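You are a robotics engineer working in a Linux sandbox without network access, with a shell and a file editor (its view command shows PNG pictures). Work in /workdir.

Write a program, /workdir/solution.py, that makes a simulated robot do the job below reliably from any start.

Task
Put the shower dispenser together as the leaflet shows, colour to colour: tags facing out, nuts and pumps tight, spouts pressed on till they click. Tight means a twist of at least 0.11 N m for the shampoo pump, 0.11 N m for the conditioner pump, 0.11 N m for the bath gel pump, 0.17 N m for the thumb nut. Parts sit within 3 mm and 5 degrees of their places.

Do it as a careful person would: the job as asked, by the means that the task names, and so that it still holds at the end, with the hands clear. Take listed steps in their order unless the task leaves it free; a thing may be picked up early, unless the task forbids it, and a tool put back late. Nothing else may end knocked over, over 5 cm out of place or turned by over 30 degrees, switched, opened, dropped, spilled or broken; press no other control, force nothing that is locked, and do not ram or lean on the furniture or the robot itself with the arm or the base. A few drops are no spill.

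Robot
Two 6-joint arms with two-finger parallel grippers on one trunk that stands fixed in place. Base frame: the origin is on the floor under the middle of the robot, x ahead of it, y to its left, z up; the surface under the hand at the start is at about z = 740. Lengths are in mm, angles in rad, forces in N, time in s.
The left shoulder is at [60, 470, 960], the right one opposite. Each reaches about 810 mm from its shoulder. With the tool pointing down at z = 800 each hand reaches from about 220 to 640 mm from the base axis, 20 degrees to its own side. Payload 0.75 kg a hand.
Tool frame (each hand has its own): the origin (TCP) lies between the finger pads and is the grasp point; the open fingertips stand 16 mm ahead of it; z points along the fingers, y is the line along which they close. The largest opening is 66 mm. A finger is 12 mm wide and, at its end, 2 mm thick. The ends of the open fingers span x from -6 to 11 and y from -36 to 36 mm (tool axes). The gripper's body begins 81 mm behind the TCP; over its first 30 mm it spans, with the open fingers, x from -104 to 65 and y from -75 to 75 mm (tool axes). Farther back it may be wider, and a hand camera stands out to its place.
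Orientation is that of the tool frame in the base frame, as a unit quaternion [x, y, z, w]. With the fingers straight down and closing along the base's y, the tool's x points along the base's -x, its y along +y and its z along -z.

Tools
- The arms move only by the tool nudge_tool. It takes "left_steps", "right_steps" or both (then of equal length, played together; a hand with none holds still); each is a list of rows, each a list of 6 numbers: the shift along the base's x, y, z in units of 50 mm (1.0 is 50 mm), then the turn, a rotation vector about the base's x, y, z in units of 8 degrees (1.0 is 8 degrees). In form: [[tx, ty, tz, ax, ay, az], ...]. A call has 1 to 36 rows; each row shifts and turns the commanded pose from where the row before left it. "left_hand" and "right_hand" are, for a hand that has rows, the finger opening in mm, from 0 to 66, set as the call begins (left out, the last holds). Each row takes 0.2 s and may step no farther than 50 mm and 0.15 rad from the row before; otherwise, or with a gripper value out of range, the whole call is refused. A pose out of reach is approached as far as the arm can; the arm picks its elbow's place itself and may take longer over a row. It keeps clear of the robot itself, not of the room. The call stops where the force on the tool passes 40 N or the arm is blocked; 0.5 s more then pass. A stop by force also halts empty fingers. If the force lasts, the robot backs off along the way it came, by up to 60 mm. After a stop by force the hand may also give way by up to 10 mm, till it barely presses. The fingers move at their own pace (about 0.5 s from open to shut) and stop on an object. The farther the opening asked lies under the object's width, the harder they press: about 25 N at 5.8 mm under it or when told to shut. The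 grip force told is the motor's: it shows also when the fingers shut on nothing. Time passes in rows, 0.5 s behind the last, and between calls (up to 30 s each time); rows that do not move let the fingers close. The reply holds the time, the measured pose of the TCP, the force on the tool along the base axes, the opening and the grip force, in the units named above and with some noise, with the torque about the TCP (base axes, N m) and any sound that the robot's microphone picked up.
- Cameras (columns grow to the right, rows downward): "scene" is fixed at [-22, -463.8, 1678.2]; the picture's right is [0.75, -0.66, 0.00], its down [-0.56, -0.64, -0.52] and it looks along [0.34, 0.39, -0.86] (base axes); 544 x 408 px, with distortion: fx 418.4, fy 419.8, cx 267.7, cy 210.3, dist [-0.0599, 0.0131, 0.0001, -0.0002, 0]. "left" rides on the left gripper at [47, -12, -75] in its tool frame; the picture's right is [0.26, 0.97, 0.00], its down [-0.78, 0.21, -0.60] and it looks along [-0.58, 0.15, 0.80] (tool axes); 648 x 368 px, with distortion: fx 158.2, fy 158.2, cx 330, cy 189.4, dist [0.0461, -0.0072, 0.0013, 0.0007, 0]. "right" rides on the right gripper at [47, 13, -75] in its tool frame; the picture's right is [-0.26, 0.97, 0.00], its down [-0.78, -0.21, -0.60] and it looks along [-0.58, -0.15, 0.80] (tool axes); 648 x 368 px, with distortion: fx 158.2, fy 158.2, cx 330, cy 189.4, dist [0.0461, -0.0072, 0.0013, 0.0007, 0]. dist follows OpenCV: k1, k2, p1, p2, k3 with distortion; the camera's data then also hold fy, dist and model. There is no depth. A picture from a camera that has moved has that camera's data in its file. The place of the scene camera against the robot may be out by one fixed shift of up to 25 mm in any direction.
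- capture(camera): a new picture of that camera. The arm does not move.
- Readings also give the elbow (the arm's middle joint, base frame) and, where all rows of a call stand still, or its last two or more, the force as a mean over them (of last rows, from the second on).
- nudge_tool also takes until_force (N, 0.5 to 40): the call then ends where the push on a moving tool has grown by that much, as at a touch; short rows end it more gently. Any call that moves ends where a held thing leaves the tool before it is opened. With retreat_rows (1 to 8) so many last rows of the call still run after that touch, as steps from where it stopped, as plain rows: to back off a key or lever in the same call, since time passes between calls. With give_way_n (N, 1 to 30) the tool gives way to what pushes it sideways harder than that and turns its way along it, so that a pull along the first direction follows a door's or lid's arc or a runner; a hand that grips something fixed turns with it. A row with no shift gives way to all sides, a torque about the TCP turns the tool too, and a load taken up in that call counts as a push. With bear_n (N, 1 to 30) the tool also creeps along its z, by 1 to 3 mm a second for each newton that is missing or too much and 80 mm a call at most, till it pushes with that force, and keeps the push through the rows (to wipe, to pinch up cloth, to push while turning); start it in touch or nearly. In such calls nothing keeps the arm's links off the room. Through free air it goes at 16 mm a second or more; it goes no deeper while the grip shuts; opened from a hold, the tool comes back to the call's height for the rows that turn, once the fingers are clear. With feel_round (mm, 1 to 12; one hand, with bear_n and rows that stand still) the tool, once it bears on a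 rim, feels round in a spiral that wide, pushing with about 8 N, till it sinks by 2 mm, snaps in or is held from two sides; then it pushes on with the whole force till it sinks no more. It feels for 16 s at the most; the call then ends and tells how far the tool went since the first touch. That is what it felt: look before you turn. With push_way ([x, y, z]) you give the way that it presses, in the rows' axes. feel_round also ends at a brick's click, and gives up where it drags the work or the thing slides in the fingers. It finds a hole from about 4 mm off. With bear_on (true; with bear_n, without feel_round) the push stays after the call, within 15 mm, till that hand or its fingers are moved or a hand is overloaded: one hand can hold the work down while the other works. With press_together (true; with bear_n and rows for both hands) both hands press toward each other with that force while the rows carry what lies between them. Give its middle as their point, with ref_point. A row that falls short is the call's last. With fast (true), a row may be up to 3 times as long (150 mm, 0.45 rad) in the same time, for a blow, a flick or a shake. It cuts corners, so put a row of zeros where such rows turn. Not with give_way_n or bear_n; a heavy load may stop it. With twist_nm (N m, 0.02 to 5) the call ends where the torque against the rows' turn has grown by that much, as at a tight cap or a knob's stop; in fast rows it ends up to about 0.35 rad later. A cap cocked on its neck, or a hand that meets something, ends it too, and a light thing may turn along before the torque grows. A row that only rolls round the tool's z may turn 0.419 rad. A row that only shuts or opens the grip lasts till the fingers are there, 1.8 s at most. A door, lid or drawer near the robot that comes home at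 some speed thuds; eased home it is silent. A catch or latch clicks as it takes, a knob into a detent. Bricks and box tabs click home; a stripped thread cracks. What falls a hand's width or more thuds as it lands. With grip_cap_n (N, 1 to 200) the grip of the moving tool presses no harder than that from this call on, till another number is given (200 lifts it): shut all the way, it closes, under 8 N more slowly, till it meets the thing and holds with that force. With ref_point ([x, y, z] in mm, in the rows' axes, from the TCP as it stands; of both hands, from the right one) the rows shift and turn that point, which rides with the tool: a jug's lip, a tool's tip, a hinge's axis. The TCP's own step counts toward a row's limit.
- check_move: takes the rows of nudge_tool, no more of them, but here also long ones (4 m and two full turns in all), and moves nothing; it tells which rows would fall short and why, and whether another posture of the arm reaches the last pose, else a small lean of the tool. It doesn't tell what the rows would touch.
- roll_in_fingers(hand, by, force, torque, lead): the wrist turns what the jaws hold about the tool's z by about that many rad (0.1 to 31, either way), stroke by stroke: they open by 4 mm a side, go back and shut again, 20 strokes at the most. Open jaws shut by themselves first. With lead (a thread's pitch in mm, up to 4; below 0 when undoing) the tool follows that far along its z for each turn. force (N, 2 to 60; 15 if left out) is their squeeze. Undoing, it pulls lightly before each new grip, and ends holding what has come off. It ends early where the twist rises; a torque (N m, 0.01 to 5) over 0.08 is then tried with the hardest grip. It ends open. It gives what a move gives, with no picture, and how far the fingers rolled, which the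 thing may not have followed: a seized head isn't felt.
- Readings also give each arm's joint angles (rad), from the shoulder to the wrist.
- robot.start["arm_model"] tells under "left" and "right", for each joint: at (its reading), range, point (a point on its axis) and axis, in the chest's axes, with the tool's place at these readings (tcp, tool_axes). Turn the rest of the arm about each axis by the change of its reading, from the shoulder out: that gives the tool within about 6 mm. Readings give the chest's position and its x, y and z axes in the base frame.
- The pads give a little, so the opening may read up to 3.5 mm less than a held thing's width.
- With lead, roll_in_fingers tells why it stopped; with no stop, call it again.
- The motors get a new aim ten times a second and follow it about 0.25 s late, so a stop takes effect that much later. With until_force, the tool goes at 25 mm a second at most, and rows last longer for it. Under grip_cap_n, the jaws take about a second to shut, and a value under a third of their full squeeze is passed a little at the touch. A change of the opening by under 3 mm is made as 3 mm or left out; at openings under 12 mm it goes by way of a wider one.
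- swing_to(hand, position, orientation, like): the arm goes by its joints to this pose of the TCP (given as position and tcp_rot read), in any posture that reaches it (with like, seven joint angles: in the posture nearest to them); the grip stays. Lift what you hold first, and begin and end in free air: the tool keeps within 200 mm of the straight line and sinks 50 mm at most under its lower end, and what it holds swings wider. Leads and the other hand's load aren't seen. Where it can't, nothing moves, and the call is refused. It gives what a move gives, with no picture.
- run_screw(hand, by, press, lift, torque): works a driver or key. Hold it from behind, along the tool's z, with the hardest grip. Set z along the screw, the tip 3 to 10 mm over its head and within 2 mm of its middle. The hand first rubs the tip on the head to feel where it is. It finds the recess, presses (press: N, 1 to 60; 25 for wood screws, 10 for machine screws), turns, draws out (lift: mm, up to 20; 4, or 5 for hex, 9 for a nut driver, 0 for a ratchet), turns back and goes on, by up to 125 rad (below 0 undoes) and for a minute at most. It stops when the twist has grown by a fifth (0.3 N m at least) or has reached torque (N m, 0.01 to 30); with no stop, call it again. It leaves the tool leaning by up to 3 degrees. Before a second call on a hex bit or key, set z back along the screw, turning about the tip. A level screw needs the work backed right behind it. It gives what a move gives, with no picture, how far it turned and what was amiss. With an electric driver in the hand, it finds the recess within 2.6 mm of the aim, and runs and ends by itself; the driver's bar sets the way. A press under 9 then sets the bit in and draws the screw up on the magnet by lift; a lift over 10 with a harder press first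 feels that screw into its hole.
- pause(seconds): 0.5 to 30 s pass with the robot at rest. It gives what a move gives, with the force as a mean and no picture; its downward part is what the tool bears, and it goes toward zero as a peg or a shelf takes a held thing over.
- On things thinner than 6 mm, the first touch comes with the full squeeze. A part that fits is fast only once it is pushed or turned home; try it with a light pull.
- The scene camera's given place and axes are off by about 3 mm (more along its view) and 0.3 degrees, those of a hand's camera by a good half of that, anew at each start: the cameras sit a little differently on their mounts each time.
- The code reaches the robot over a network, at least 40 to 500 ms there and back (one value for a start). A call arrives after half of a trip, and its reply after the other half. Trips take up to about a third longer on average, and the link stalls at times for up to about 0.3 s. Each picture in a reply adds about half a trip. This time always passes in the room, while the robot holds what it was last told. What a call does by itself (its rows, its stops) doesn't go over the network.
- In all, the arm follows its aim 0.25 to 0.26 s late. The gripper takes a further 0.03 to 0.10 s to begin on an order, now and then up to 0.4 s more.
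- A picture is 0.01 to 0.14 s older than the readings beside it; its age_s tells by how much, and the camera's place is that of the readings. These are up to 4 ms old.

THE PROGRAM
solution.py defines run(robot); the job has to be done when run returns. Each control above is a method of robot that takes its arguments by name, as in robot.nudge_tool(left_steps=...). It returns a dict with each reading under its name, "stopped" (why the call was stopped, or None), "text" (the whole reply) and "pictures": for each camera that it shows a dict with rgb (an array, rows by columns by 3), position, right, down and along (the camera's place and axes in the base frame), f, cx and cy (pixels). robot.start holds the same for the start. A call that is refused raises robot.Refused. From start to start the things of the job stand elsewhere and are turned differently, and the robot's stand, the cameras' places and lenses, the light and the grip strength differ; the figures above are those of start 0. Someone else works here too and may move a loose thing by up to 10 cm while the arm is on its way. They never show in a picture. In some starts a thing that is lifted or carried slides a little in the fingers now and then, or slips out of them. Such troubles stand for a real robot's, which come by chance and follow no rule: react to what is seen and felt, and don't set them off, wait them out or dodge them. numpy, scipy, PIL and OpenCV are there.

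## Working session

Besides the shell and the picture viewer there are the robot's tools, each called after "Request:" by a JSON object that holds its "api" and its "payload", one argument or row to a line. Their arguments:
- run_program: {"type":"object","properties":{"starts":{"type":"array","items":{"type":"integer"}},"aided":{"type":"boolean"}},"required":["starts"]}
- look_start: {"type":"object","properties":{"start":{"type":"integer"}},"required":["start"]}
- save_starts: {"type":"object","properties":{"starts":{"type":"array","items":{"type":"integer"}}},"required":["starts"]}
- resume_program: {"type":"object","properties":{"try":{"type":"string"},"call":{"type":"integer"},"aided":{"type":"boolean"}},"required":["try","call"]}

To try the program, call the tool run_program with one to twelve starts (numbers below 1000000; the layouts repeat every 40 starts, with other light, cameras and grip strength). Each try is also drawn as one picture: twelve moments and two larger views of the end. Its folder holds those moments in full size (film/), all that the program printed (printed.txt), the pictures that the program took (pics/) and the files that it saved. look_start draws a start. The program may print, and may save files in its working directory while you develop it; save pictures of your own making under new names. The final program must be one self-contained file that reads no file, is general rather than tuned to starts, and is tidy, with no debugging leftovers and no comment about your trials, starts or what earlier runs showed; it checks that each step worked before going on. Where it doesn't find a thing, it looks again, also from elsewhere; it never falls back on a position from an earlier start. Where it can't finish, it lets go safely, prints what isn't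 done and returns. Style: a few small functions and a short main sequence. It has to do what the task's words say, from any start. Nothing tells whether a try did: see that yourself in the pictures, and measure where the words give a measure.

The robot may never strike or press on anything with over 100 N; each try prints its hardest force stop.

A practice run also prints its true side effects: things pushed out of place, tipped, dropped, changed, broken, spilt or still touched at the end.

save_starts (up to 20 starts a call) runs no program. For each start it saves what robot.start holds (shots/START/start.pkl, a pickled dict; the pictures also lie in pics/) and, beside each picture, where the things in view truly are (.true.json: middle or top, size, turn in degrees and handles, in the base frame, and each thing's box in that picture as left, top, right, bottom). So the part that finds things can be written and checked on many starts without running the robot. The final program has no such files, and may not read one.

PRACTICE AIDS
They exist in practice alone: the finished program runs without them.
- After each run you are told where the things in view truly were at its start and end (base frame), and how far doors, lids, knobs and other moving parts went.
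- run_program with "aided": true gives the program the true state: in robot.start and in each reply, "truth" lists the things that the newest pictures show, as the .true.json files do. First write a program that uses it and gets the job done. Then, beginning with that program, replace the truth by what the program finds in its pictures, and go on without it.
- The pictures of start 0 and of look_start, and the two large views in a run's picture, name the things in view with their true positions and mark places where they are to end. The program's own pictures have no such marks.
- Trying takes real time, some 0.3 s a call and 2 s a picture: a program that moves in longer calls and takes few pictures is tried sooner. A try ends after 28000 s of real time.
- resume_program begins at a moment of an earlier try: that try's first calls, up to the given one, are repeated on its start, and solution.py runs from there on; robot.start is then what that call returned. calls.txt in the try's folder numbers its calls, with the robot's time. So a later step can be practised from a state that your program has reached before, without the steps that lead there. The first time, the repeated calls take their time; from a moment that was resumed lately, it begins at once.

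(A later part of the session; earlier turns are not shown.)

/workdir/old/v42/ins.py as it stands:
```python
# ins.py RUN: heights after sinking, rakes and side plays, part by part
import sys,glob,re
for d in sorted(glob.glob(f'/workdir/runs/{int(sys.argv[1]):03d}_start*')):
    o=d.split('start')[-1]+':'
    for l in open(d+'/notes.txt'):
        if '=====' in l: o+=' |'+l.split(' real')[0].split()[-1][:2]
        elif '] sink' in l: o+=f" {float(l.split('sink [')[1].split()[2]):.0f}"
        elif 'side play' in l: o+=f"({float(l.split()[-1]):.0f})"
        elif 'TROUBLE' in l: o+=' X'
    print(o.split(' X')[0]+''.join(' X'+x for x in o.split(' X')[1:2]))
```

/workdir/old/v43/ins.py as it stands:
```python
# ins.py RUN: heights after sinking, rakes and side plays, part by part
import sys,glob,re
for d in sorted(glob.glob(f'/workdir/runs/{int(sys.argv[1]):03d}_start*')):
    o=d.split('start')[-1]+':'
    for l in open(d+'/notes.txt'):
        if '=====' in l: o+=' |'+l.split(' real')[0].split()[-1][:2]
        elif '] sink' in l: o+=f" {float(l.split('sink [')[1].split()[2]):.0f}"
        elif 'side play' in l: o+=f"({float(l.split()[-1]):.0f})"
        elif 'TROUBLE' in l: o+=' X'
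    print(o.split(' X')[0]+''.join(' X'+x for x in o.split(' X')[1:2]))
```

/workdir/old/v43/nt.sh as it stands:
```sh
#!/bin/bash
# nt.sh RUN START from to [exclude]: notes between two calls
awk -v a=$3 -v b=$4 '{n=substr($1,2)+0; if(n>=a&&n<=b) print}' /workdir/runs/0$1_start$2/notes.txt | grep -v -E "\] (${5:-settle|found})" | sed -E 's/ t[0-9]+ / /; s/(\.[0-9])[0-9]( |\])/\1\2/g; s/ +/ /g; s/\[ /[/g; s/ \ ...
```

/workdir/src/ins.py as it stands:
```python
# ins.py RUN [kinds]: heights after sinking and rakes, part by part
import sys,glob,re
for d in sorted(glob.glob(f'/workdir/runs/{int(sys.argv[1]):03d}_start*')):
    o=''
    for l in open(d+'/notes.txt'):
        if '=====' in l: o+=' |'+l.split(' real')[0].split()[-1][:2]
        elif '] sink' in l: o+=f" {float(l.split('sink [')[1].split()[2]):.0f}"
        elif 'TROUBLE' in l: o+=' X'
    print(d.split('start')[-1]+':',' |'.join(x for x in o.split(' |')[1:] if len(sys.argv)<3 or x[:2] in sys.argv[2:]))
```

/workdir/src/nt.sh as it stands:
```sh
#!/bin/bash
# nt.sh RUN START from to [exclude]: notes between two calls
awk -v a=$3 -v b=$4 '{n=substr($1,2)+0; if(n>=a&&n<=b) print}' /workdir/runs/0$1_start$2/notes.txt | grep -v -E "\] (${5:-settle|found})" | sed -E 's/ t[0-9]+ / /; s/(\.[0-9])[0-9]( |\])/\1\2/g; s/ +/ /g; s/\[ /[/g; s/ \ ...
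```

Request:
{"api": "run_program", "payload": {
  "starts": [101,41,93,105,91,102,103,104,106,107,108,109],
  "aided": true
}}

```text
start 101: the program ran to its end; ended at 1219 s after 660 calls; force stops 0; side effects: none; picture: runs/045_start101/film.png
truly, at the start (base frame, mm): dispenser holder middle [417.0, -26.0, 809.0], turned -89.0 degrees; shampoo refill middle [592.0, 219.0, 809.0], turned 177.0 degrees; shampoo tag middle [365.0, 380.0, 762.0], turned -88.0 degrees; conditioner refill middle [447.0, 204.0, 809.0], turned 71.0 degrees; conditioner tag middle [370.0, 224.0, 762.0], turned -88.0 degrees; bath gel refill middle [566.0, 59.0, 809.0], turned 153.0 degrees; bath gel tag middle [368.0, 302.0, 762.0], turned -88.0 degrees; lock plate middle [282.0, 269.0, 755.0], turned -92.0 degrees; shampoo pump middle [258.0, -166.0, 751.0], turned 170.0 degrees; shampoo spout middle [297.0, 56.0, 750.0], turned 162.0 degrees; conditioner pump middle [472.0, -341.0, 753.0], turned 70.0 degrees; conditioner spout middle [351.0, -232.0, 750.0], turned -58.0 degrees; bath gel pump middle [537.0, -80.0, 751.0], turned 159.0 degrees; bath gel spout middle [262.0, -326.0, 750.0], turned 131.0 degrees; thumb nut middle [456.0, -497.0, 746.0], turned -67.0 degrees; thumb nut middle [527.0, -314.0, 746.0], turned 172.0 degrees
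truly, at the end (base frame, mm): dispenser holder middle [385.0, 7.0, 809.0], turned -99.0 degrees; shampoo refill middle [401.0, 81.0, 817.0], turned 80.0 degrees; shampoo tag middle [350.0, 89.0, 765.0], turned -99.0 degrees; conditioner refill middle [390.0, 6.0, 817.0], turned 80.0 degrees; conditioner tag middle [339.0, 14.0, 765.0], turned -99.0 degrees; bath gel refill middle [378.0, -68.0, 817.0], turned 82.0 degrees; bath gel tag middle [327.0, -60.0, 765.0], turned -99.0 degrees; lock plate middle [390.0, 5.0, 864.0], turned 81.0 degrees; shampoo pump middle [401.0, 81.0, 835.0], turned 88.0 degrees; shampoo spout middle [389.0, 83.0, 908.0], turned -100.0 degrees; conditioner pump middle [390.0, 6.0, 835.0], turned 96.0 degrees; conditioner spout middle [377.0, 8.0, 908.0], turned -99.0 degrees; bath gel pump middle [378.0, -68.0, 835.0], turned 72.0 degrees; bath gel spout middle [365.0, -66.0, 908.0], turned -99.0 degrees; thumb nut middle [410.0, 133.0, 873.0], turned 179.0 degrees; thumb nut middle [370.0, -120.0, 873.0], turned 167.0 degrees

start 41: the program ran to its end; ended at 1798 s after 803 calls; force stops 0; side effects: none; picture: runs/045_start41/film.png
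truly, at the start (base frame, mm): dispenser holder middle [409.0, -52.0, 809.0], turned 91.0 degrees; shampoo refill middle [347.0, 502.0, 809.0], turned 121.0 degrees; shampoo tag middle [367.0, 375.0, 762.0], turned -114.0 degrees; conditioner refill middle [447.0, 453.0, 809.0], turned 122.0 degrees; conditioner tag middle [302.0, 233.0, 762.0], turned -114.0 degrees; bath gel refill middle [537.0, 80.0, 809.0], turned -111.0 degrees; bath gel tag middle [335.0, 304.0, 762.0], turned -114.0 degrees; lock plate middle [206.0, 250.0, 755.0], turned -94.0 degrees; shampoo pump middle [365.0, -290.0, 753.0], turned -87.0 degrees; shampoo spout middle [488.0, -385.0, 750.0], turned 0.0 degrees; conditioner pump middle [223.0, -276.0, 760.0], turned -46.0 degrees; conditioner spout middle [230.0, -455.0, 750.0], turned 180.0 degrees; bath gel pump middle [223.0, -216.0, 751.0], turned 155.0 degrees; bath gel spout middle [548.0, -204.0, 750.0], turned -53.0 degrees; thumb nut middle [211.0, -296.0, 746.0], turned -77.0 degrees; thumb nut middle [310.0, -415.0, 746.0], turned -83.0 degrees
truly, at the end (base frame, mm): dispenser holder middle [331.0, 22.0, 809.0], turned 93.0 degrees; shampoo refill middle [330.0, -53.0, 817.0], turned -89.0 degrees; shampoo tag middle [381.0, -50.0, 765.0], turned 93.0 degrees; conditioner refill middle [326.0, 22.0, 817.0], turned 1.0 degrees; conditioner tag middle [377.0, 23.0, 765.0], turned 93.0 degrees; bath gel refill middle [322.0, 96.0, 817.0], turned -177.0 degrees; bath gel tag middle [373.0, 98.0, 765.0], turned 93.0 degrees; lock plate middle [325.0, 22.0, 864.0], turned -87.0 degrees; shampoo pump middle [330.0, -53.0, 835.0], turned 155.0 degrees; shampoo spout middle [343.0, -53.0, 908.0], turned 92.0 degrees; conditioner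 pump middle [326.0, 22.0, 835.0], turned 131.0 degrees; conditioner spout middle [339.0, 22.0, 908.0], turned 93.0 degrees; bath gel pump middle [322.0, 96.0, 835.0], turned 98.0 degrees; bath gel spout middle [335.0, 97.0, 908.0], turned 94.0 degrees; thumb nut middle [319.0, 149.0, 873.0], turned -164.0 degrees; thumb nut middle [333.0, -106.0, 873.0], turned -18.0 degrees

start 93: the program ran to its end; ended at 1550 s after 854 calls; force stops 0; side effects: none; picture: runs/045_start93/film.png
truly, at the start (base frame, mm): dispenser holder middle [517.0, 114.0, 809.0], turned 176.0 degrees; shampoo refill middle [566.0, 485.0, 809.0], turned 110.0 degrees; shampoo tag middle [408.0, 495.0, 762.0], turned -89.0 degrees; conditioner refill middle [506.0, 323.0, 809.0], turned -115.0 degrees; conditioner tag middle [410.0, 339.0, 762.0], turned -89.0 degrees; bath gel refill middle [429.0, 575.0, 809.0], turned 153.0 degrees; bath gel tag middle [409.0, 417.0, 762.0], turned -89.0 degrees; lock plate middle [318.0, 329.0, 755.0], turned -92.0 degrees; shampoo pump middle [621.0, -238.0, 751.0], turned 23.0 degrees; shampoo spout middle [317.0, 54.0, 750.0], turned -165.0 degrees; conditioner pump middle [325.0, -61.0, 751.0], turned -4.0 degrees; conditioner spout middle [436.0, -143.0, 750.0], turned 74.0 degrees; bath gel pump middle [568.0, -64.0, 751.0], turned 17.0 degrees; bath gel spout middle [501.0, -86.0, 750.0], turned -175.0 degrees; thumb nut middle [609.0, -95.0, 746.0], turned -128.0 degrees; thumb nut middle [404.0, -39.0, 746.0], turned -107.0 degrees
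truly, at the end (base frame, mm): dispenser holder middle [431.0, 108.0, 809.0], turned 180.0 degrees; shampoo refill middle [505.0, 102.0, 817.0], turned 89.0 degrees; shampoo tag middle [505.0, 153.0, 765.0], turned 180.0 degrees; conditioner refill middle [430.0, 103.0, 817.0], turned -92.0 degrees; conditioner tag middle [430.0, 154.0, 765.0], turned 180.0 degrees; bath gel refill middle [356.0, 103.0, 817.0], turned 178.0 degrees; bath gel tag middle [356.0, 154.0, 765.0], turned 180.0 degrees; lock plate middle [431.0, 102.0, 864.0], turned 0.0 degrees; shampoo pump middle [505.0, 102.0, 835.0], turned 177.0 degrees; shampoo spout middle [506.0, 115.0, 908.0], turned 179.0 degrees; conditioner pump middle [430.0, 103.0, 835.0], turned -178.0 degrees; conditioner spout middle [431.0, 116.0, 908.0], turned 179.0 degrees; bath gel pump middle [356.0, 103.0, 835.0], turned -36.0 degrees; bath gel spout middle [355.0, 116.0, 908.0], turned -177.0 degrees; thumb nut middle [303.0, 104.0, 873.0], turned -11.0 degrees; thumb nut middle [559.0, 102.0, 873.0], turned -117.0 degrees

start 105: the program ran to its end; ended at 1480 s after 844 calls; force stops 0; side effects: none; picture: runs/045_start105/film.png
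truly, at the start (base frame, mm): dispenser holder middle [526.0, 16.0, 809.0], turned -90.0 degrees; shampoo refill middle [691.0, 136.0, 809.0], turned -81.0 degrees; shampoo tag middle [463.0, 366.0, 762.0], turned -91.0 degrees; conditioner refill middle [558.0, 211.0, 809.0], turned -10.0 degrees; conditioner tag middle [461.0, 210.0, 762.0], turned -91.0 degrees; bath gel refill middle [688.0, 431.0, 809.0], turned -123.0 degrees; bath gel tag middle [462.0, 288.0, 762.0], turned -91.0 degrees; lock plate middle [384.0, 329.0, 755.0], turned -86.0 degrees; shampoo pump middle [666.0, -204.0, 751.0], turned -23.0 degrees; shampoo spout middle [352.0, -130.0, 750.0], turned -72.0 degrees; conditioner pump middle [490.0, -183.0, 751.0], turned 41.0 degrees; conditioner spout middle [473.0, -264.0, 750.0], turned 39.0 degrees; bath gel pump middle [363.0, -223.0, 751.0], turned -24.0 degrees; bath gel spout middle [639.0, -71.0, 750.0], turned -13.0 degrees; thumb nut middle [486.0, -329.0, 746.0], turned -80.0 degrees; thumb nut middle [386.0, 111.0, 746.0], turned -5.0 degrees
truly, at the end (base frame, mm): dispenser holder middle [402.0, 16.0, 809.0], turned -99.0 degrees; shampoo refill middle [419.0, 90.0, 817.0], turned 171.0 degrees; shampoo tag middle [368.0, 98.0, 765.0], turned -99.0 degrees; conditioner refill middle [407.0, 15.0, 817.0], turned -101.0 degrees; conditioner tag middle [356.0, 23.0, 765.0], turned -99.0 degrees; bath gel refill middle [395.0, -59.0, 817.0], turned 170.0 degrees; bath gel tag middle [345.0, -50.0, 765.0], turned -99.0 degrees; lock plate middle [408.0, 15.0, 864.0], turned -99.0 degrees; shampoo pump middle [419.0, 90.0, 835.0], turned 113.0 degrees; shampoo spout middle [406.0, 92.0, 908.0], turned -100.0 degrees; conditioner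 pump middle [407.0, 15.0, 835.0], turned 94.0 degrees; conditioner spout middle [394.0, 17.0, 908.0], turned -97.0 degrees; bath gel pump middle [395.0, -59.0, 835.0], turned 79.0 degrees; bath gel spout middle [383.0, -57.0, 908.0], turned -98.0 degrees; thumb nut middle [427.0, 142.0, 873.0], turned -8.0 degrees; thumb nut middle [387.0, -111.0, 873.0], turned 163.0 degrees

start 91: the program ran to its end; ended at 1749 s after 827 calls; force stops 0; side effects: none; picture: runs/045_start91/film.png
truly, at the start (base frame, mm): dispenser holder middle [443.0, 100.0, 809.0], turned -90.0 degrees; shampoo refill middle [558.0, 410.0, 809.0], turned 127.0 degrees; shampoo tag middle [417.0, 477.0, 762.0], turned -91.0 degrees; conditioner refill middle [611.0, 200.0, 809.0], turned 1.0 degrees; conditioner tag middle [414.0, 321.0, 762.0], turned -91.0 degrees; bath gel refill middle [555.0, 310.0, 809.0], turned 139.0 degrees; bath gel tag middle [416.0, 399.0, 762.0], turned -91.0 degrees; lock plate middle [332.0, 361.0, 755.0], turned -96.0 degrees; shampoo pump middle [617.0, 6.0, 751.0], turned 139.0 degrees; shampoo spout middle [286.0, -48.0, 750.0], turned -5.0 degrees; conditioner pump middle [629.0, 130.0, 751.0], turned -17.0 degrees; conditioner spout middle [452.0, -330.0, 750.0], turned -171.0 degrees; bath gel pump middle [358.0, -189.0, 751.0], turned 121.0 degrees; bath gel spout middle [389.0, -316.0, 750.0], turned -49.0 degrees; thumb nut middle [319.0, -264.0, 746.0], turned -130.0 degrees; thumb nut middle [543.0, 11.0, 746.0], turned -31.0 degrees
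truly, at the end (base frame, mm): dispenser holder middle [367.0, 51.0, 809.0], turned -76.0 degrees; shampoo refill middle [353.0, 125.0, 817.0], turned 12.0 degrees; shampoo tag middle [305.0, 112.0, 765.0], turned -76.0 degrees; conditioner refill middle [371.0, 52.0, 817.0], turned -78.0 degrees; conditioner tag middle [322.0, 39.0, 765.0], turned -76.0 degrees; bath gel refill middle [389.0, -20.0, 817.0], turned 102.0 degrees; bath gel tag middle [340.0, -32.0, 765.0], turned -76.0 degrees; lock plate middle [372.0, 52.0, 864.0], turned -76.0 degrees; shampoo pump middle [353.0, 125.0, 835.0], turned 101.0 degrees; shampoo spout middle [341.0, 122.0, 908.0], turned -76.0 degrees; conditioner pump middle [371.0, 52.0, 835.0], turned -50.0 degrees; conditioner spout middle [359.0, 49.0, 908.0], turned -75.0 degrees; bath gel pump middle [389.0, -20.0, 835.0], turned 52.0 degrees; bath gel spout middle [377.0, -23.0, 908.0], turned -76.0 degrees; thumb nut middle [341.0, 177.0, 873.0], turned 88.0 degrees; thumb nut middle [402.0, -72.0, 873.0], turned 60.0 degrees

start 102: the program ran to its end; ended at 2374 s after 1232 calls; force stops 0; side effects: none; picture: runs/045_start102/film.png
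truly, at the start (base frame, mm): dispenser holder middle [343.0, 100.0, 809.0], turned -90.0 degrees; shampoo refill middle [477.0, 303.0, 809.0], turned -170.0 degrees; shampoo tag middle [310.0, 445.0, 762.0], turned -65.0 degrees; conditioner refill middle [490.0, 80.0, 809.0], turned 157.0 degrees; conditioner tag middle [376.0, 304.0, 762.0], turned -65.0 degrees; bath gel refill middle [458.0, 565.0, 809.0], turned 131.0 degrees; bath gel tag middle [343.0, 374.0, 762.0], turned -65.0 degrees; lock plate middle [200.0, 290.0, 755.0], turned -88.0 degrees; shampoo pump middle [310.0, -77.0, 751.0], turned 87.0 degrees; shampoo spout middle [339.0, -349.0, 750.0], turned -45.0 degrees; conditioner pump middle [264.0, -6.0, 754.0], turned -105.0 degrees; conditioner spout middle [230.0, -192.0, 750.0], turned -99.0 degrees; bath gel pump middle [412.0, -234.0, 753.0], turned -113.0 degrees; bath gel spout middle [440.0, -78.0, 750.0], turned -155.0 degrees; thumb nut middle [463.0, -13.0, 746.0], turned -2.0 degrees; thumb nut middle [277.0, -143.0, 746.0], turned 12.0 degrees
truly, at the end (base frame, mm): dispenser holder middle [342.0, 101.0, 809.0], turned -90.0 degrees; shampoo refill middle [346.0, 176.0, 817.0], turned 89.0 degrees; shampoo tag middle [296.0, 176.0, 765.0], turned 90.0 degrees; conditioner refill middle [347.0, 101.0, 817.0], turned 88.0 degrees; conditioner tag middle [296.0, 102.0, 765.0], turned -90.0 degrees; bath gel refill middle [346.0, 26.0, 817.0], turned 0.0 degrees; bath gel tag middle [294.0, 27.0, 765.0], turned -90.0 degrees; lock plate middle [348.0, 102.0, 864.0], turned -90.0 degrees; shampoo pump middle [346.0, 176.0, 835.0], turned 93.0 degrees; shampoo spout middle [339.0, -349.0, 750.0], turned -45.0 degrees; conditioner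 pump middle [347.0, 101.0, 835.0], turned 104.0 degrees; conditioner spout middle [230.0, -192.0, 750.0], turned -99.0 degrees; bath gel pump middle [280.0, 20.0, 811.0], turned 62.0 degrees; bath gel spout middle [440.0, -78.0, 750.0], turned -155.0 degrees; thumb nut middle [346.0, -27.0, 873.0], turned -164.0 degrees; thumb nut middle [347.0, 229.0, 873.0], turned -94.0 degrees
Stopped: the bath gel pump is not to be seen. Not done: bath gel pump, shampoo spout, conditioner spout, bath gel spout

start 103: the program ran to its end; ended at 1722 s after 906 calls; force stops 0; side effects: none; picture: runs/045_start103/film.png
truly, at the start (base frame, mm): dispenser holder middle [252.0, -36.0, 809.0], turned -91.0 degrees; shampoo refill middle [422.0, 258.0, 809.0], turned -173.0 degrees; shampoo tag middle [352.0, 408.0, 762.0], turned -95.0 degrees; conditioner refill middle [473.0, 35.0, 809.0], turned -159.0 degrees; conditioner tag middle [337.0, 253.0, 762.0], turned -95.0 degrees; bath gel refill middle [610.0, 430.0, 809.0], turned -153.0 degrees; bath gel tag middle [344.0, 331.0, 762.0], turned -95.0 degrees; lock plate middle [231.0, 334.0, 755.0], turned -110.0 degrees; shampoo pump middle [451.0, 110.0, 751.0], turned -62.0 degrees; shampoo spout middle [510.0, -51.0, 750.0], turned 149.0 degrees; conditioner pump middle [544.0, 32.0, 751.0], turned -2.0 degrees; conditioner spout middle [244.0, -283.0, 750.0], turned 37.0 degrees; bath gel pump middle [471.0, -331.0, 755.0], turned 118.0 degrees; bath gel spout middle [394.0, -174.0, 750.0], turned -96.0 degrees; thumb nut middle [236.0, -346.0, 746.0], turned -171.0 degrees; thumb nut middle [372.0, 6.0, 746.0], turned 37.0 degrees
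truly, at the end (base frame, mm): dispenser holder middle [220.0, -69.0, 809.0], turned -70.0 degrees; shampoo refill middle [422.0, 258.0, 809.0], turned -173.0 degrees; shampoo tag middle [350.0, 409.0, 762.0], turned -95.0 degrees; conditioner refill middle [473.0, 35.0, 809.0], turned -159.0 degrees; conditioner tag middle [336.0, 253.0, 762.0], turned -95.0 degrees; bath gel refill middle [610.0, 430.0, 809.0], turned -153.0 degrees; bath gel tag middle [187.0, -88.0, 764.0], turned -41.0 degrees; lock plate middle [231.0, 334.0, 755.0], turned -110.0 degrees; shampoo pump middle [451.0, 110.0, 751.0], turned -62.0 degrees; shampoo spout middle [510.0, -51.0, 750.0], turned 149.0 degrees; conditioner pump middle [544.0, 32.0, 751.0], turned -2.0 degrees; conditioner spout middle [244.0, -283.0, 750.0], turned 37.0 degrees; bath gel pump middle [471.0, -331.0, 755.0], turned 118.0 degrees; bath gel spout middle [394.0, -174.0, 750.0], turned -96.0 degrees; thumb nut middle [236.0, -346.0, 746.0], turned -171.0 degrees; thumb nut middle [416.0, 48.0, 746.0], turned 44.0 degrees
Stopped: the bath gel tag is not to be seen. Not done: shampoo tag, conditioner tag, bath gel tag, shampoo refill, conditioner refill, bath gel refill, lock plate, thumb nut, thumb nut, shampoo pump, conditioner pump, bath gel pump, shampoo spout, conditioner spout, bath gel spout

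start 104: the program ran to its end; ended at 1253 s after 716 calls; force stops 0; side effects: none; picture: runs/045_start104/film.png
truly, at the start (base frame, mm): dispenser holder middle [399.0, -62.0, 809.0], turned -90.0 degrees; shampoo refill middle [497.0, 285.0, 809.0], turned -49.0 degrees; shampoo tag middle [396.0, 298.0, 762.0], turned -81.0 degrees; conditioner refill middle [569.0, 204.0, 809.0], turned 99.0 degrees; conditioner tag middle [420.0, 144.0, 762.0], turned -81.0 degrees; bath gel refill middle [573.0, 423.0, 809.0], turned -9.0 degrees; bath gel tag middle [408.0, 221.0, 762.0], turned -81.0 degrees; lock plate middle [279.0, 197.0, 755.0], turned -87.0 degrees; shampoo pump middle [314.0, -236.0, 751.0], turned -110.0 degrees; shampoo spout middle [580.0, -63.0, 750.0], turned 83.0 degrees; conditioner pump middle [474.0, -256.0, 751.0], turned 81.0 degrees; conditioner spout middle [563.0, -532.0, 750.0], turned 25.0 degrees; bath gel pump middle [410.0, -303.0, 754.0], turned 71.0 degrees; bath gel spout middle [573.0, -354.0, 750.0], turned 2.0 degrees; thumb nut middle [334.0, -342.0, 746.0], turned -92.0 degrees; thumb nut middle [305.0, -54.0, 746.0], turned 128.0 degrees
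truly, at the end (base frame, mm): dispenser holder middle [397.0, -61.0, 809.0], turned -91.0 degrees; shampoo refill middle [403.0, 14.0, 817.0], turned -92.0 degrees; shampoo tag middle [352.0, 14.0, 765.0], turned -91.0 degrees; conditioner refill middle [403.0, -61.0, 817.0], turned -2.0 degrees; conditioner tag middle [352.0, -62.0, 765.0], turned -91.0 degrees; bath gel refill middle [402.0, -136.0, 817.0], turned -1.0 degrees; bath gel tag middle [351.0, -135.0, 765.0], turned -91.0 degrees; lock plate middle [402.0, -62.0, 864.0], turned 89.0 degrees; shampoo pump middle [403.0, 14.0, 835.0], turned 92.0 degrees; shampoo spout middle [390.0, 14.0, 908.0], turned -91.0 degrees; conditioner pump middle [403.0, -61.0, 835.0], turned -106.0 degrees; conditioner spout middle [390.0, -61.0, 908.0], turned -92.0 degrees; bath gel pump middle [402.0, -136.0, 835.0], turned 127.0 degrees; bath gel spout middle [389.0, -136.0, 908.0], turned -91.0 degrees; thumb nut middle [404.0, 67.0, 873.0], turned 109.0 degrees; thumb nut middle [401.0, -189.0, 873.0], turned -44.0 degrees

start 106: the program ran to its end; ended at 604 s after 369 calls; force stops 0; side effects: none; picture: runs/045_start106/film.png
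truly, at the start (base frame, mm): dispenser holder middle [514.0, 80.0, 809.0], turned -4.0 degrees; shampoo refill middle [549.0, 412.0, 809.0], turned 1.0 degrees; shampoo tag middle [453.0, 358.0, 762.0], turned -90.0 degrees; conditioner refill middle [534.0, 254.0, 809.0], turned 35.0 degrees; conditioner tag middle [453.0, 202.0, 762.0], turned -90.0 degrees; bath gel refill middle [655.0, 228.0, 809.0], turned -89.0 degrees; bath gel tag middle [453.0, 280.0, 762.0], turned -90.0 degrees; lock plate middle [307.0, 229.0, 755.0], turned -91.0 degrees; shampoo pump middle [459.0, -339.0, 755.0], turned 122.0 degrees; shampoo spout middle [552.0, -473.0, 750.0], turned -131.0 degrees; conditioner pump middle [296.0, -332.0, 751.0], turned 44.0 degrees; conditioner spout middle [416.0, -167.0, 750.0], turned -46.0 degrees; bath gel pump middle [300.0, -151.0, 751.0], turned 39.0 degrees; bath gel spout middle [504.0, -146.0, 750.0], turned 164.0 degrees; thumb nut middle [522.0, -51.0, 746.0], turned -147.0 degrees; thumb nut middle [457.0, -21.0, 746.0], turned -59.0 degrees
truly, at the end (base frame, mm): dispenser holder middle [499.0, 91.0, 809.0], turned 2.0 degrees; shampoo refill middle [549.0, 412.0, 809.0], turned 1.0 degrees; shampoo tag middle [426.0, 42.0, 765.0], turned 2.0 degrees; conditioner refill middle [534.0, -11.0, 769.0], turned -109.0 degrees; conditioner tag middle [501.0, 46.0, 765.0], turned 2.0 degrees; bath gel refill middle [573.0, 98.0, 817.0], turned -88.0 degrees; bath gel tag middle [576.0, 48.0, 765.0], turned 2.0 degrees; lock plate middle [307.0, 229.0, 755.0], turned -91.0 degrees; shampoo pump middle [459.0, -339.0, 755.0], turned 122.0 degrees; shampoo spout middle [552.0, -473.0, 750.0], turned -131.0 degrees; conditioner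 pump middle [296.0, -332.0, 751.0], turned 44.0 degrees; conditioner spout middle [416.0, -167.0, 750.0], turned -46.0 degrees; bath gel pump middle [300.0, -151.0, 751.0], turned 39.0 degrees; bath gel spout middle [504.0, -146.0, 750.0], turned 164.0 degrees; thumb nut middle [522.0, -51.0, 746.0], turned -147.0 degrees; thumb nut middle [457.0, -21.0, 746.0], turned -59.0 degrees
Stopped: no hand can move the conditioner refill. Not done: shampoo refill, conditioner refill, lock plate, thumb nut, thumb nut, shampoo pump, conditioner pump, bath gel pump, shampoo spout, conditioner spout, bath gel spout

start 107: the program ran to its end; ended at 2748 s after 1308 calls; force stops 0; side effects: none; picture: runs/045_start107/film.png
truly, at the start (base frame, mm): dispenser holder middle [469.0, 51.0, 809.0], turned -13.0 degrees; shampoo refill middle [526.0, 433.0, 809.0], turned -45.0 degrees; shampoo tag middle [431.0, 348.0, 762.0], turned -99.0 degrees; conditioner refill middle [516.0, 215.0, 809.0], turned -65.0 degrees; conditioner tag middle [405.0, 194.0, 762.0], turned -99.0 degrees; bath gel refill middle [262.0, 462.0, 809.0], turned 104.0 degrees; bath gel tag middle [418.0, 271.0, 762.0], turned -99.0 degrees; lock plate middle [270.0, 233.0, 755.0], turned -92.0 degrees; shampoo pump middle [434.0, -307.0, 751.0], turned -172.0 degrees; shampoo spout middle [277.0, -156.0, 750.0], turned -83.0 degrees; conditioner pump middle [446.0, -491.0, 753.0], turned -111.0 degrees; conditioner spout middle [367.0, -445.0, 750.0], turned -136.0 degrees; bath gel pump middle [396.0, -197.0, 751.0], turned 168.0 degrees; bath gel spout middle [252.0, -81.0, 750.0], turned -65.0 degrees; thumb nut middle [581.0, -121.0, 746.0], turned 86.0 degrees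; thumb nut middle [370.0, -135.0, 746.0], turned 60.0 degrees
truly, at the end (base frame, mm): dispenser holder middle [401.0, -62.0, 809.0], turned -25.0 degrees; shampoo refill middle [335.0, -28.0, 817.0], turned -25.0 degrees; shampoo tag middle [314.0, -74.0, 765.0], turned -25.0 degrees; conditioner refill middle [403.0, -58.0, 817.0], turned -26.0 degrees; conditioner tag middle [382.0, -105.0, 765.0], turned -25.0 degrees; bath gel refill middle [471.0, -89.0, 817.0], turned -25.0 degrees; bath gel tag middle [450.0, -135.0, 765.0], turned -25.0 degrees; lock plate middle [402.0, -58.0, 864.0], turned 155.0 degrees; shampoo pump middle [372.0, 2.0, 903.0], turned -164.0 degrees; shampoo spout middle [277.0, -156.0, 750.0], turned -83.0 degrees; conditioner pump middle [403.0, -58.0, 835.0], turned 119.0 degrees; conditioner spout middle [367.0, -445.0, 750.0], turned -136.0 degrees; bath gel pump middle [471.0, -89.0, 835.0], turned 149.0 degrees; bath gel spout middle [360.0, -352.0, 750.0], turned -137.0 degrees; thumb nut middle [520.0, -111.0, 873.0], turned 80.0 degrees; thumb nut middle [287.0, -4.0, 873.0], turned 51.0 degrees
Stopped: the shampoo pump is not to be seen. Not done: shampoo pump, shampoo spout, conditioner spout, bath gel spout

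start 108: the program ran to its end; ended at 1141 s after 675 calls; force stops 0; side effects: none; picture: runs/045_start108/film.png
truly, at the start (base frame, mm): dispenser holder middle [379.0, -19.0, 809.0], turned -86.0 degrees; shampoo refill middle [577.0, 126.0, 809.0], turned 25.0 degrees; shampoo tag middle [408.0, 341.0, 762.0], turned -105.0 degrees; conditioner refill middle [495.0, 347.0, 809.0], turned 131.0 degrees; conditioner tag middle [367.0, 191.0, 762.0], turned -105.0 degrees; bath gel refill middle [488.0, 187.0, 809.0], turned -147.0 degrees; bath gel tag middle [387.0, 266.0, 762.0], turned -105.0 degrees; lock plate middle [251.0, 152.0, 755.0], turned -82.0 degrees; shampoo pump middle [582.0, -121.0, 751.0], turned -33.0 degrees; shampoo spout middle [316.0, -268.0, 750.0], turned -33.0 degrees; conditioner pump middle [439.0, -469.0, 751.0], turned -107.0 degrees; conditioner spout middle [261.0, -134.0, 750.0], turned -38.0 degrees; bath gel pump middle [547.0, -34.0, 751.0], turned -72.0 degrees; bath gel spout middle [581.0, -252.0, 750.0], turned 159.0 degrees; thumb nut middle [376.0, -315.0, 746.0], turned 33.0 degrees; thumb nut middle [665.0, -253.0, 746.0], turned 116.0 degrees
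truly, at the end (base frame, mm): dispenser holder middle [379.0, -20.0, 809.0], turned -86.0 degrees; shampoo refill middle [378.0, 55.0, 817.0], turned 3.0 degrees; shampoo tag middle [327.0, 50.0, 765.0], turned -86.0 degrees; conditioner refill middle [384.0, -20.0, 817.0], turned 93.0 degrees; conditioner tag middle [333.0, -23.0, 765.0], turned -86.0 degrees; bath gel refill middle [390.0, -95.0, 817.0], turned -177.0 degrees; bath gel tag middle [340.0, -99.0, 765.0], turned -86.0 degrees; lock plate middle [385.0, -20.0, 864.0], turned 94.0 degrees; shampoo pump middle [378.0, 55.0, 835.0], turned 90.0 degrees; shampoo spout middle [365.0, 54.0, 908.0], turned -87.0 degrees; conditioner pump middle [384.0, -20.0, 835.0], turned 93.0 degrees; conditioner spout middle [371.0, -21.0, 908.0], turned -85.0 degrees; bath gel pump middle [390.0, -95.0, 835.0], turned 68.0 degrees; bath gel spout middle [377.0, -96.0, 908.0], turned -88.0 degrees; thumb nut middle [374.0, 108.0, 873.0], turned 140.0 degrees; thumb nut middle [394.0, -148.0, 873.0], turned -139.0 degrees

start 109: the program ran to its end; ended at 2035 s after 1169 calls; force stops 0; side effects: none; picture: runs/045_start109/film.png
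truly, at the start (base frame, mm): dispenser holder middle [599.0, -86.0, 809.0], turned -89.0 degrees; shampoo refill middle [646.0, 317.0, 809.0], turned -53.0 degrees; shampoo tag middle [489.0, 385.0, 762.0], turned -81.0 degrees; conditioner refill middle [592.0, 164.0, 809.0], turned -77.0 degrees; conditioner tag middle [513.0, 231.0, 762.0], turned -81.0 degrees; bath gel refill middle [417.0, 459.0, 809.0], turned 11.0 degrees; bath gel tag middle [501.0, 308.0, 762.0], turned -81.0 degrees; lock plate middle [360.0, 129.0, 755.0], turned -108.0 degrees; shampoo pump middle [383.0, -206.0, 751.0], turned -150.0 degrees; shampoo spout middle [287.0, -275.0, 750.0], turned 159.0 degrees; conditioner pump middle [319.0, -458.0, 751.0], turned -84.0 degrees; conditioner spout middle [507.0, -220.0, 750.0], turned -177.0 degrees; bath gel pump middle [302.0, -203.0, 751.0], turned -179.0 degrees; bath gel spout middle [303.0, -109.0, 750.0], turned -50.0 degrees; thumb nut middle [484.0, -86.0, 746.0], turned -178.0 degrees; thumb nut middle [367.0, -85.0, 746.0], turned -98.0 degrees
truly, at the end (base frame, mm): dispenser holder middle [427.0, -38.0, 809.0], turned -104.0 degrees; shampoo refill middle [450.0, 34.0, 817.0], turned -104.0 degrees; shampoo tag middle [400.0, 45.0, 765.0], turned -104.0 degrees; conditioner refill middle [432.0, -39.0, 817.0], turned -13.0 degrees; conditioner tag middle [382.0, -27.0, 765.0], turned -104.0 degrees; bath gel refill middle [414.0, -112.0, 817.0], turned -14.0 degrees; bath gel tag middle [364.0, -100.0, 765.0], turned -103.0 degrees; lock plate middle [432.0, -41.0, 864.0], turned -104.0 degrees; shampoo pump middle [449.0, 33.0, 848.0], turned 91.0 degrees; shampoo spout middle [287.0, -275.0, 750.0], turned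 159.0 degrees; conditioner pump middle [319.0, -458.0, 751.0], turned -84.0 degrees; conditioner spout middle [397.0, -355.0, 750.0], turned 178.0 degrees; bath gel pump middle [302.0, -203.0, 751.0], turned -179.0 degrees; bath gel spout middle [303.0, -109.0, 750.0], turned -50.0 degrees; thumb nut middle [402.0, -164.0, 873.0], turned -156.0 degrees; thumb nut middle [462.0, 85.0, 873.0], turned 134.0 degrees
Stopped: the shampoo pump is not to be seen. Not done: shampoo pump, conditioner pump, bath gel pump, shampoo spout, conditioner spout, bath gel spout
```

```bash
cd /workdir/src; export OMP_NUM_THREADS=1; mkdir -p ../old/v45; cp [a-h]_*.py ../old/v45; python3 sm.py 45 | awk '{k=$0; gsub(/\[[^]]*\]/,"",k); if(k!=last) print; last=k}' | cut -c1-130; python3 ins.py 45 pu
```

```text
#41/1 t1798 n804 stirs 17 H(-78,74;2)
     shampoo refill: [157 t326 p45]  in row 8 (left hand): the held thing left the tool
     thumb nut: [334 t695 p77] the thumb nut does not go in
     thumb nut: [347 t734 p78]  in row 5 (right hand): the held thing left the tool
     shampoo pump: [664 t1445 p119] the shampoo pump is not between the fingers
#91/11 t1749 n828 stirs 9 H(-76,-49;14)
     holder: [84 t174 p28] the fingers did not shut as they should
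     holder: [143 t362 p37]  in row 1 (left hand): the held thing left the tool
     bath gel spout: [795 t1688 p134] the right arm finds no clear way
#93/13 t1550 n855 stirs 13 bspout(1,0,0;3,0) H(-86,-6;4)
     thumb nut: [410 t686 p80] the fingers did not shut as they should
     thumb nut: [450 t774 p83] the thumb nut does not go in
#101/21 t1218 n661 stirs 12 H(-32,33;-10)
#102/22 t2374 n1233 stirs 17 4 missing stag(0,0,0;-180,0) btag(-1,-2,0;0,6)
     bath gel pump: [584 t1122 p109] the bath gel pump has tipped over in the fingers
     bath gel pump: [628 t1242 p116] the bath gel pump does not sit right
     bath gel pump: [715 t1412 p155] the bath gel pump is not to be seen
     >> Stopped: the bath gel pump is not to be seen. Not done: bath gel pump, shampoo spout, cond
#103/23 t1722 n907 stirs 5 15 missing H(-32,-33;21)
     bath gel tag: [125 t318 p33] the bath gel tag does not go in
     bath gel tag: [266 t607 p92] no hand can move the bath gel tag
     bath gel tag: [391 t831 p150] the bath gel tag is not to be seen
     bath gel tag: [438 t907 p171] no hand can move the bath gel tag
     bath gel tag: [569 t1130 p231] the bath gel tag is not to be seen
     >> Stopped: the bath gel tag is not to be seen. Not done: shampoo tag, conditioner tag, bath 
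#104/24 t1253 n717 stirs 11
#105/25 t1480 n845 stirs 15 H(-124,0;-9)
#106/26 t604 n370 stirs 1 11 missing ctag(0,1,0;0,6) btag(0,1,0;0,6) H(-15,11;6)
     conditioner refill: [180 t276 p51]  in row 13 (left hand): the held thing left the tool
     conditioner refill: [250 t400 p83] no hand can move the conditioner refill
     >> Stopped: no hand can move the conditioner refill. Not done: shampoo refill, conditioner re
#107/27 t2747 n1309 stirs 14 4 missing H(-68,-113;-12)
     shampoo pump: [704 t1538 p111]  in row 1 (right hand): the held thing left the tool
     shampoo pump: [789 t1708 p150] the shampoo pump is not to be seen
     >> Stopped: the shampoo pump is not to be seen. Not done: shampoo pump, shampoo spout, condit
#108/28 t1141 n676 stirs 11
#109/29 t2035 n1170 stirs 6 5 missing spump(1,-1,13;-0,6) H(-172,48;-15)
     holder: [124 t245 p35]  in row 3 (right hand): the arm was blocked
     holder: [128 t250 p36] the holder is not where it was
     shampoo pump: [557 t977 p104] the shampoo pump does not sit right
     shampoo pump: [644 t1133 p143] the shampoo pump is not to be seen
     >> Stopped: the shampoo pump is not to be seen. Not done: shampoo pump, conditioner pump, bat
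101: pu 76 12 13 6 |pu 72 9 0 |pu 78 10 3
102: pu 79 9 9 1 |pu 71 10 1 |pu 74 13 13 13 13 13 13 X 99 99 99 80 13 13 14 14 13 15 X X X X X X X
103: 
104: pu 78 10 10 3 |pu 76 9 1 |pu 75 9 1
105: pu 77 11 10 4 |pu 77 10 2 |pu 79 10 9 7
106: 
107: pu 100 96 77 10 3 |pu 80 9 8 7 2 |pu 108 100 89 X X X X X X X X
108: pu 77 9 9 1 |pu 79 9 2 |pu 79 9 2
109: pu 117 78 7 7 7 X X X X X X X X
41: pu 79 7 -0 |pu 79 9 2 |pu 76 13 5 X
91: pu 75 7 -1 |pu 80 5 |pu 73 11 4
93: pu 77 -1 |pu 79 11 11 4 |pu 78 11 10 4
```

```bash
cd /workdir/src; export OMP_NUM_THREADS=1; X="settle|found|learn|raked"; ./nt.sh 45 102 540 632 "$X"; echo; ./nt.sh 45 107 660 706 "$X"; echo; ./nt.sh 45 109 505 558 "$X"
```

```text
[540 p104] screwed 2.0 TRUE [0. 0. 0.] yaw -166 tilt 0
[541 p104] ===== bath gel pump real 1161
[541 p104] chose bath gel pump right 3.4 33 [342.4 30.0 878.] 56.0 400
[544 p105] locate bath gel pump 0.8 246 [3.4 -3.1 0.2 0.0 0.1 -0.5] TRUE [-1.3 -1.9 -4.4] yaw 90 tilt 86
[551 p105] grasp 33 31.8 33.7 [3.5 -2.5 -0.2 1.1 1.2 1.8]
[553 p106] edges 0.7 188
[553 p106] in hand bath gel pump [0.1 0.3 -0.0 -0.5 0.5 0.7]
[555 p107] edges 0.6 192
[555 p107] in hand bath gel pump [-3.0 0.1 4.6 0.3 -7.5 -0.2]
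[555 p107] holder unseen 0.0 0 0
[555 p107] hover TRUE [0.6 -10.4 -1.] yaw 87 tilt 4
[565 p107] sink [-3.1 -0.7 74.5 -0.3 1.6 0.0]
[566 p108] edges 0.5 127
[566 p108] in hand bath gel pump [-1.4 0.2 2.6 0.4 -0.0 -0.5]
[566 p108] passed 1.8 TRUE [-0.3 -13. 1.6] yaw 87 tilt 11
[573 p108] sink [-2.8 1.9 12.9 0.4 0.1 0.5]
[575 p108] sink [-2.9 2.5 12.8 0.5 0.8 0.4]
[577 p108] sink [-1.2 2.5 13.3 0.3 0.7 0.4]
[579 p108] sink [-0.9 1.9 12.6 0.2 0.7 0.4]
[581 p108] sink [-0.9 2. 12.6 0.5 0.5 0.5]
[583 p108] sink [-0.9 1.5 13.0 0.3 0.7 0.4]
[584 p109] edges 0.6 104
[584 p109] in hand bath gel pump [-3.1 -0.1 -0.2 0.2 24.8 -0.0]
[584 p109] passed 25.6 TRUE [-0.2 -11.3 4.9] yaw 74 tilt 28
[584 p109] TROUBLE the bath gel pump has tipped over in the fingers
[585 p109] chose bath gel pump right 2.6 31.9 [342.4 30.0 878.] 73.8 0
[587 p110] edges 0.4 102
[587 p110] in hand bath gel pump [-0. -0. 0. 0. 0. 0.]
[587 p110] holder unseen 0.0 0 0
[587 p110] hover TRUE [0. -11.4 -0.4] yaw 74 tilt 4
[594 p110] sink [0.5 -0.8 99.2 -0.1 -0.2 0.0]
[596 p110] sink [1.1 -0.6 99.3 0.5 0.3 -0.0]
[598 p110] sink [0.3 -0.3 98.7 0.3 0.1 -0.0]
[600 p110] sink [-2.4 1.2 79.5 -0.6 0.9 0.2]
[601 p111] edges 0.4 109
[601 p111] in hand bath gel pump [-0.1 -0.1 -0.1 0.4 1.1 -1.3]
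[601 p111] passed 2.9 TRUE [-0.8 -15.6 1.2] yaw 73 tilt 11
[608 p111] sink [-4.3 4.0 12.9 0.1 -0.0 0.8]
[610 p111] sink [-3.6 3.5 13.3 0.5 -0.3 0.9]
[612 p111] sink [-2.3 2.2 14.2 0.4 0.1 0.8]
[614 p111] sink [-2.3 2.4 14.1 0.4 0.1 0.6]
[616 p111] sink [-2.3 2.8 13.3 0.4 -0.4 0.7]
[618 p111] sink [-0.5 1.5 15.0 0.3 0.0 0.5]
[619 p112] edges 0.3 36
[619 p112] in hand bath gel pump [0. 0. 0. 0. 0. 0.]
[619 p112] passed 0.4 TRUE [-0.8 -28.2 4.3] yaw 74 tilt 26
[621 p112] placed TRUE [6. -67. -30.] yaw 62 tilt 32
[622 p113] seat bath gel pump 0.1 18 [-0.0 -0.1 -1.1 0.1 0.0 0.] TRUE [6. -67. -30.] yaw 62 tilt 32
[624 p114] seat bath gel pump 0.0 10 [0.2 0.2 2.1 -0.0 0.0 -0.] TRUE [6. -67. -30.] yaw 62 tilt 32
[626 p115] seat bath gel pump 0.1 13 [0.1 0.3 0.3 -0.0 0. -0.] TRUE [6. -67. -30.] yaw 62 tilt 32
[628 p116] seat bath gel pump 0.2 28 [1.4 0.4 -3.9 -0.0 0.1 -0.] TRUE [6. -67. -30.] yaw 62 tilt 32
[628 p116] TROUBLE the bath gel pump does not sit right

[660 p106] stroke 5.4 False 31.1 [-1.1 -1.0 -0.2 -0.6 -0.2] [0.1, -0.18, 0.0] 
[664 p106] STOPPED stopped in row 18 (right hand): the torque grew by the amount asked
[664 p106] stroke 2.2 True 31.4 [0.4 1.6 1.2 0.4 -0.4] [0.16, -0.01, -0.2] 
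[669 p107] STOPPED stopped in row 4 (right hand): the torque grew by the amount asked
[669 p107] stroke 0.0 True 31.8 [0.6 -0.2 -2.0 0.1 -0.7] [0.04, -0.09, -0.0] 
[670 p107] screwed 2.1 TRUE [0.1 -0.5 0.] yaw 144 tilt 0
[671 p107] ===== shampoo pump real 1546
[671 p107] chose shampoo pump right 11.2 33 [333.5 -25.6 878.] 80.0 0
[673 p108] locate shampoo pump 0.9 205 [-1.9 -2.1 0.5 5.6 0.6 0.3] TRUE [4.5 3.1 -6.7] yaw 90 tilt 83
[677 p108] grasp 33 31.4 33.0 [-1.1 -0.2 -0.1 0.0 -0.0 0.1]
[679 p109] edges 0.2 52
[679 p109] in hand shampoo pump [0. -0. 0. 0. 0. -0.]
[681 p110] edges 0.1 34
[681 p110] in hand shampoo pump [0. -0. 0. 0. 0. -0.]
[681 p110] holder unseen 0.0 0 0
[681 p110] hover TRUE [-4.8 4.3 -1.2] yaw 91 tilt 5
[692 p110] sink [-1.3 0.8 108.5 0.6 -0.3 0.3]
[696 p110] sink [1.1 -0.8 100.1 0.4 0.0 -0.4]
[701 p110] sink [0.5 0.3 88.5 0.7 -0.1 -0.1]
[702 p111] edges 0.2 59
[702 p111] in hand shampoo pump [0. -0. 0. 0. 0. -0.]
[702 p111] passed 0.7 TRUE [-3. 3.4 -1.6] yaw 89 tilt 2
[704 p111] STOPPED stopped in row 1 (right hand): the held thing left the tool
[704 p111] TROUBLE the right arm was stopped: stopped in row 1 (right hand): the held thing left the tool

[505 p94] STOPPED stopped in row 3 (right hand): the torque grew by the amount asked
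[505 p94] stroke 0.0 True 23.1 [-1.4 0.1 -1.7 0.3 0.1] [-0.15, 0.16, -0.2] 
[510 p94] STOPPED stopped in row 6 (right hand): the torque grew by the amount asked
[510 p94] stroke 0.1 True 22.9 [-0.7 0.8 -0.9 0.0 0.0] [0.07, -0.18, -0.0] 
[512 p95] screwed 6.0 TRUE [0.5 0.3 -0.5] yaw -52 tilt 0
[513 p95] ===== shampoo pump real 1018
[513 p95] chose shampoo pump right 4.5 33 [453.3 35.8 878.] 80.0 0
[515 p96] locate shampoo pump 0.9 229 [2.0 -0.9 0.9 -0. -2.1 -0.0] TRUE [-2.4 5.5 -3.1] yaw 90 tilt 83
[521 p96] grasp 33 31.9 25.1 [-0.3 -0.6 -0.7 0.0 -0.0 0.0]
[523 p97] edges 0.7 172
[523 p97] in hand shampoo pump [0.1 0.3 -0.0 -0.0 0.4 0.3]
[525 p98] edges 0.4 107
[525 p98] in hand shampoo pump [-0.0 0.1 0.0 -0.0 -0.3 0.3]
[525 p98] holder unseen 0.0 0 0
[525 p98] hover TRUE [2.3 5.7 0.6] yaw 90 tilt 1
[529 p98] sink [0.4 0.1 117.2 0.5 -0.6 0.0]
[535 p98] sink [0.1 -0.1 77.8 -0.0 -0.0 -0.0]
[536 p99] edges 0.4 95
[536 p99] in hand shampoo pump [-0. -0. 0. -0. -0. -0.]
[536 p99] passed 0.0 TRUE [2.7 5. 0.3] yaw 90 tilt 1
[543 p99] sink [0.2 1.5 7.0 0.4 -0.6 0.2]
[545 p99] sink [0.9 2.3 6.9 0.6 -0.4 0.0]
[547 p99] sink [0.1 2.3 6.8 0.3 -0.4 0.1]
[548 p100] edges 0.5 50
[548 p100] in hand shampoo pump [-0.3 -0.0 -0.0 -0. 0.2 0.]
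[548 p100] passed 0.4 TRUE [3. 1.6 0.5] yaw 90 tilt 4
[550 p100] placed TRUE [0.8 -0.8 7.] yaw 90 tilt 6
[551 p101] holder unseen 0.0 0 10
[551 p101] seat shampoo pump 0.1 7 [-0.1 -0.7 -0.5 0.2 -0.0 -0.] TRUE [0.8 -0.8 7.] yaw 90 tilt 6
[553 p102] seat shampoo pump 0.3 46 [-0.5 1.8 4.0 -0.5 -0.1 0.] TRUE [0.8 -0.8 7.] yaw 90 tilt 6
[555 p103] seat shampoo pump 0.3 36 [-0.0 0.9 0.9 -0.0 0.0 -0.] TRUE [0.8 -0.8 7.] yaw 90 tilt 6
[557 p104] seat shampoo pump 0.3 38 [0.9 -0.8 -4.5 0.0 0.0 0.] TRUE [0.8 -0.8 7.] yaw 90 tilt 6
[557 p104] TROUBLE the shampoo pump does not sit right
```

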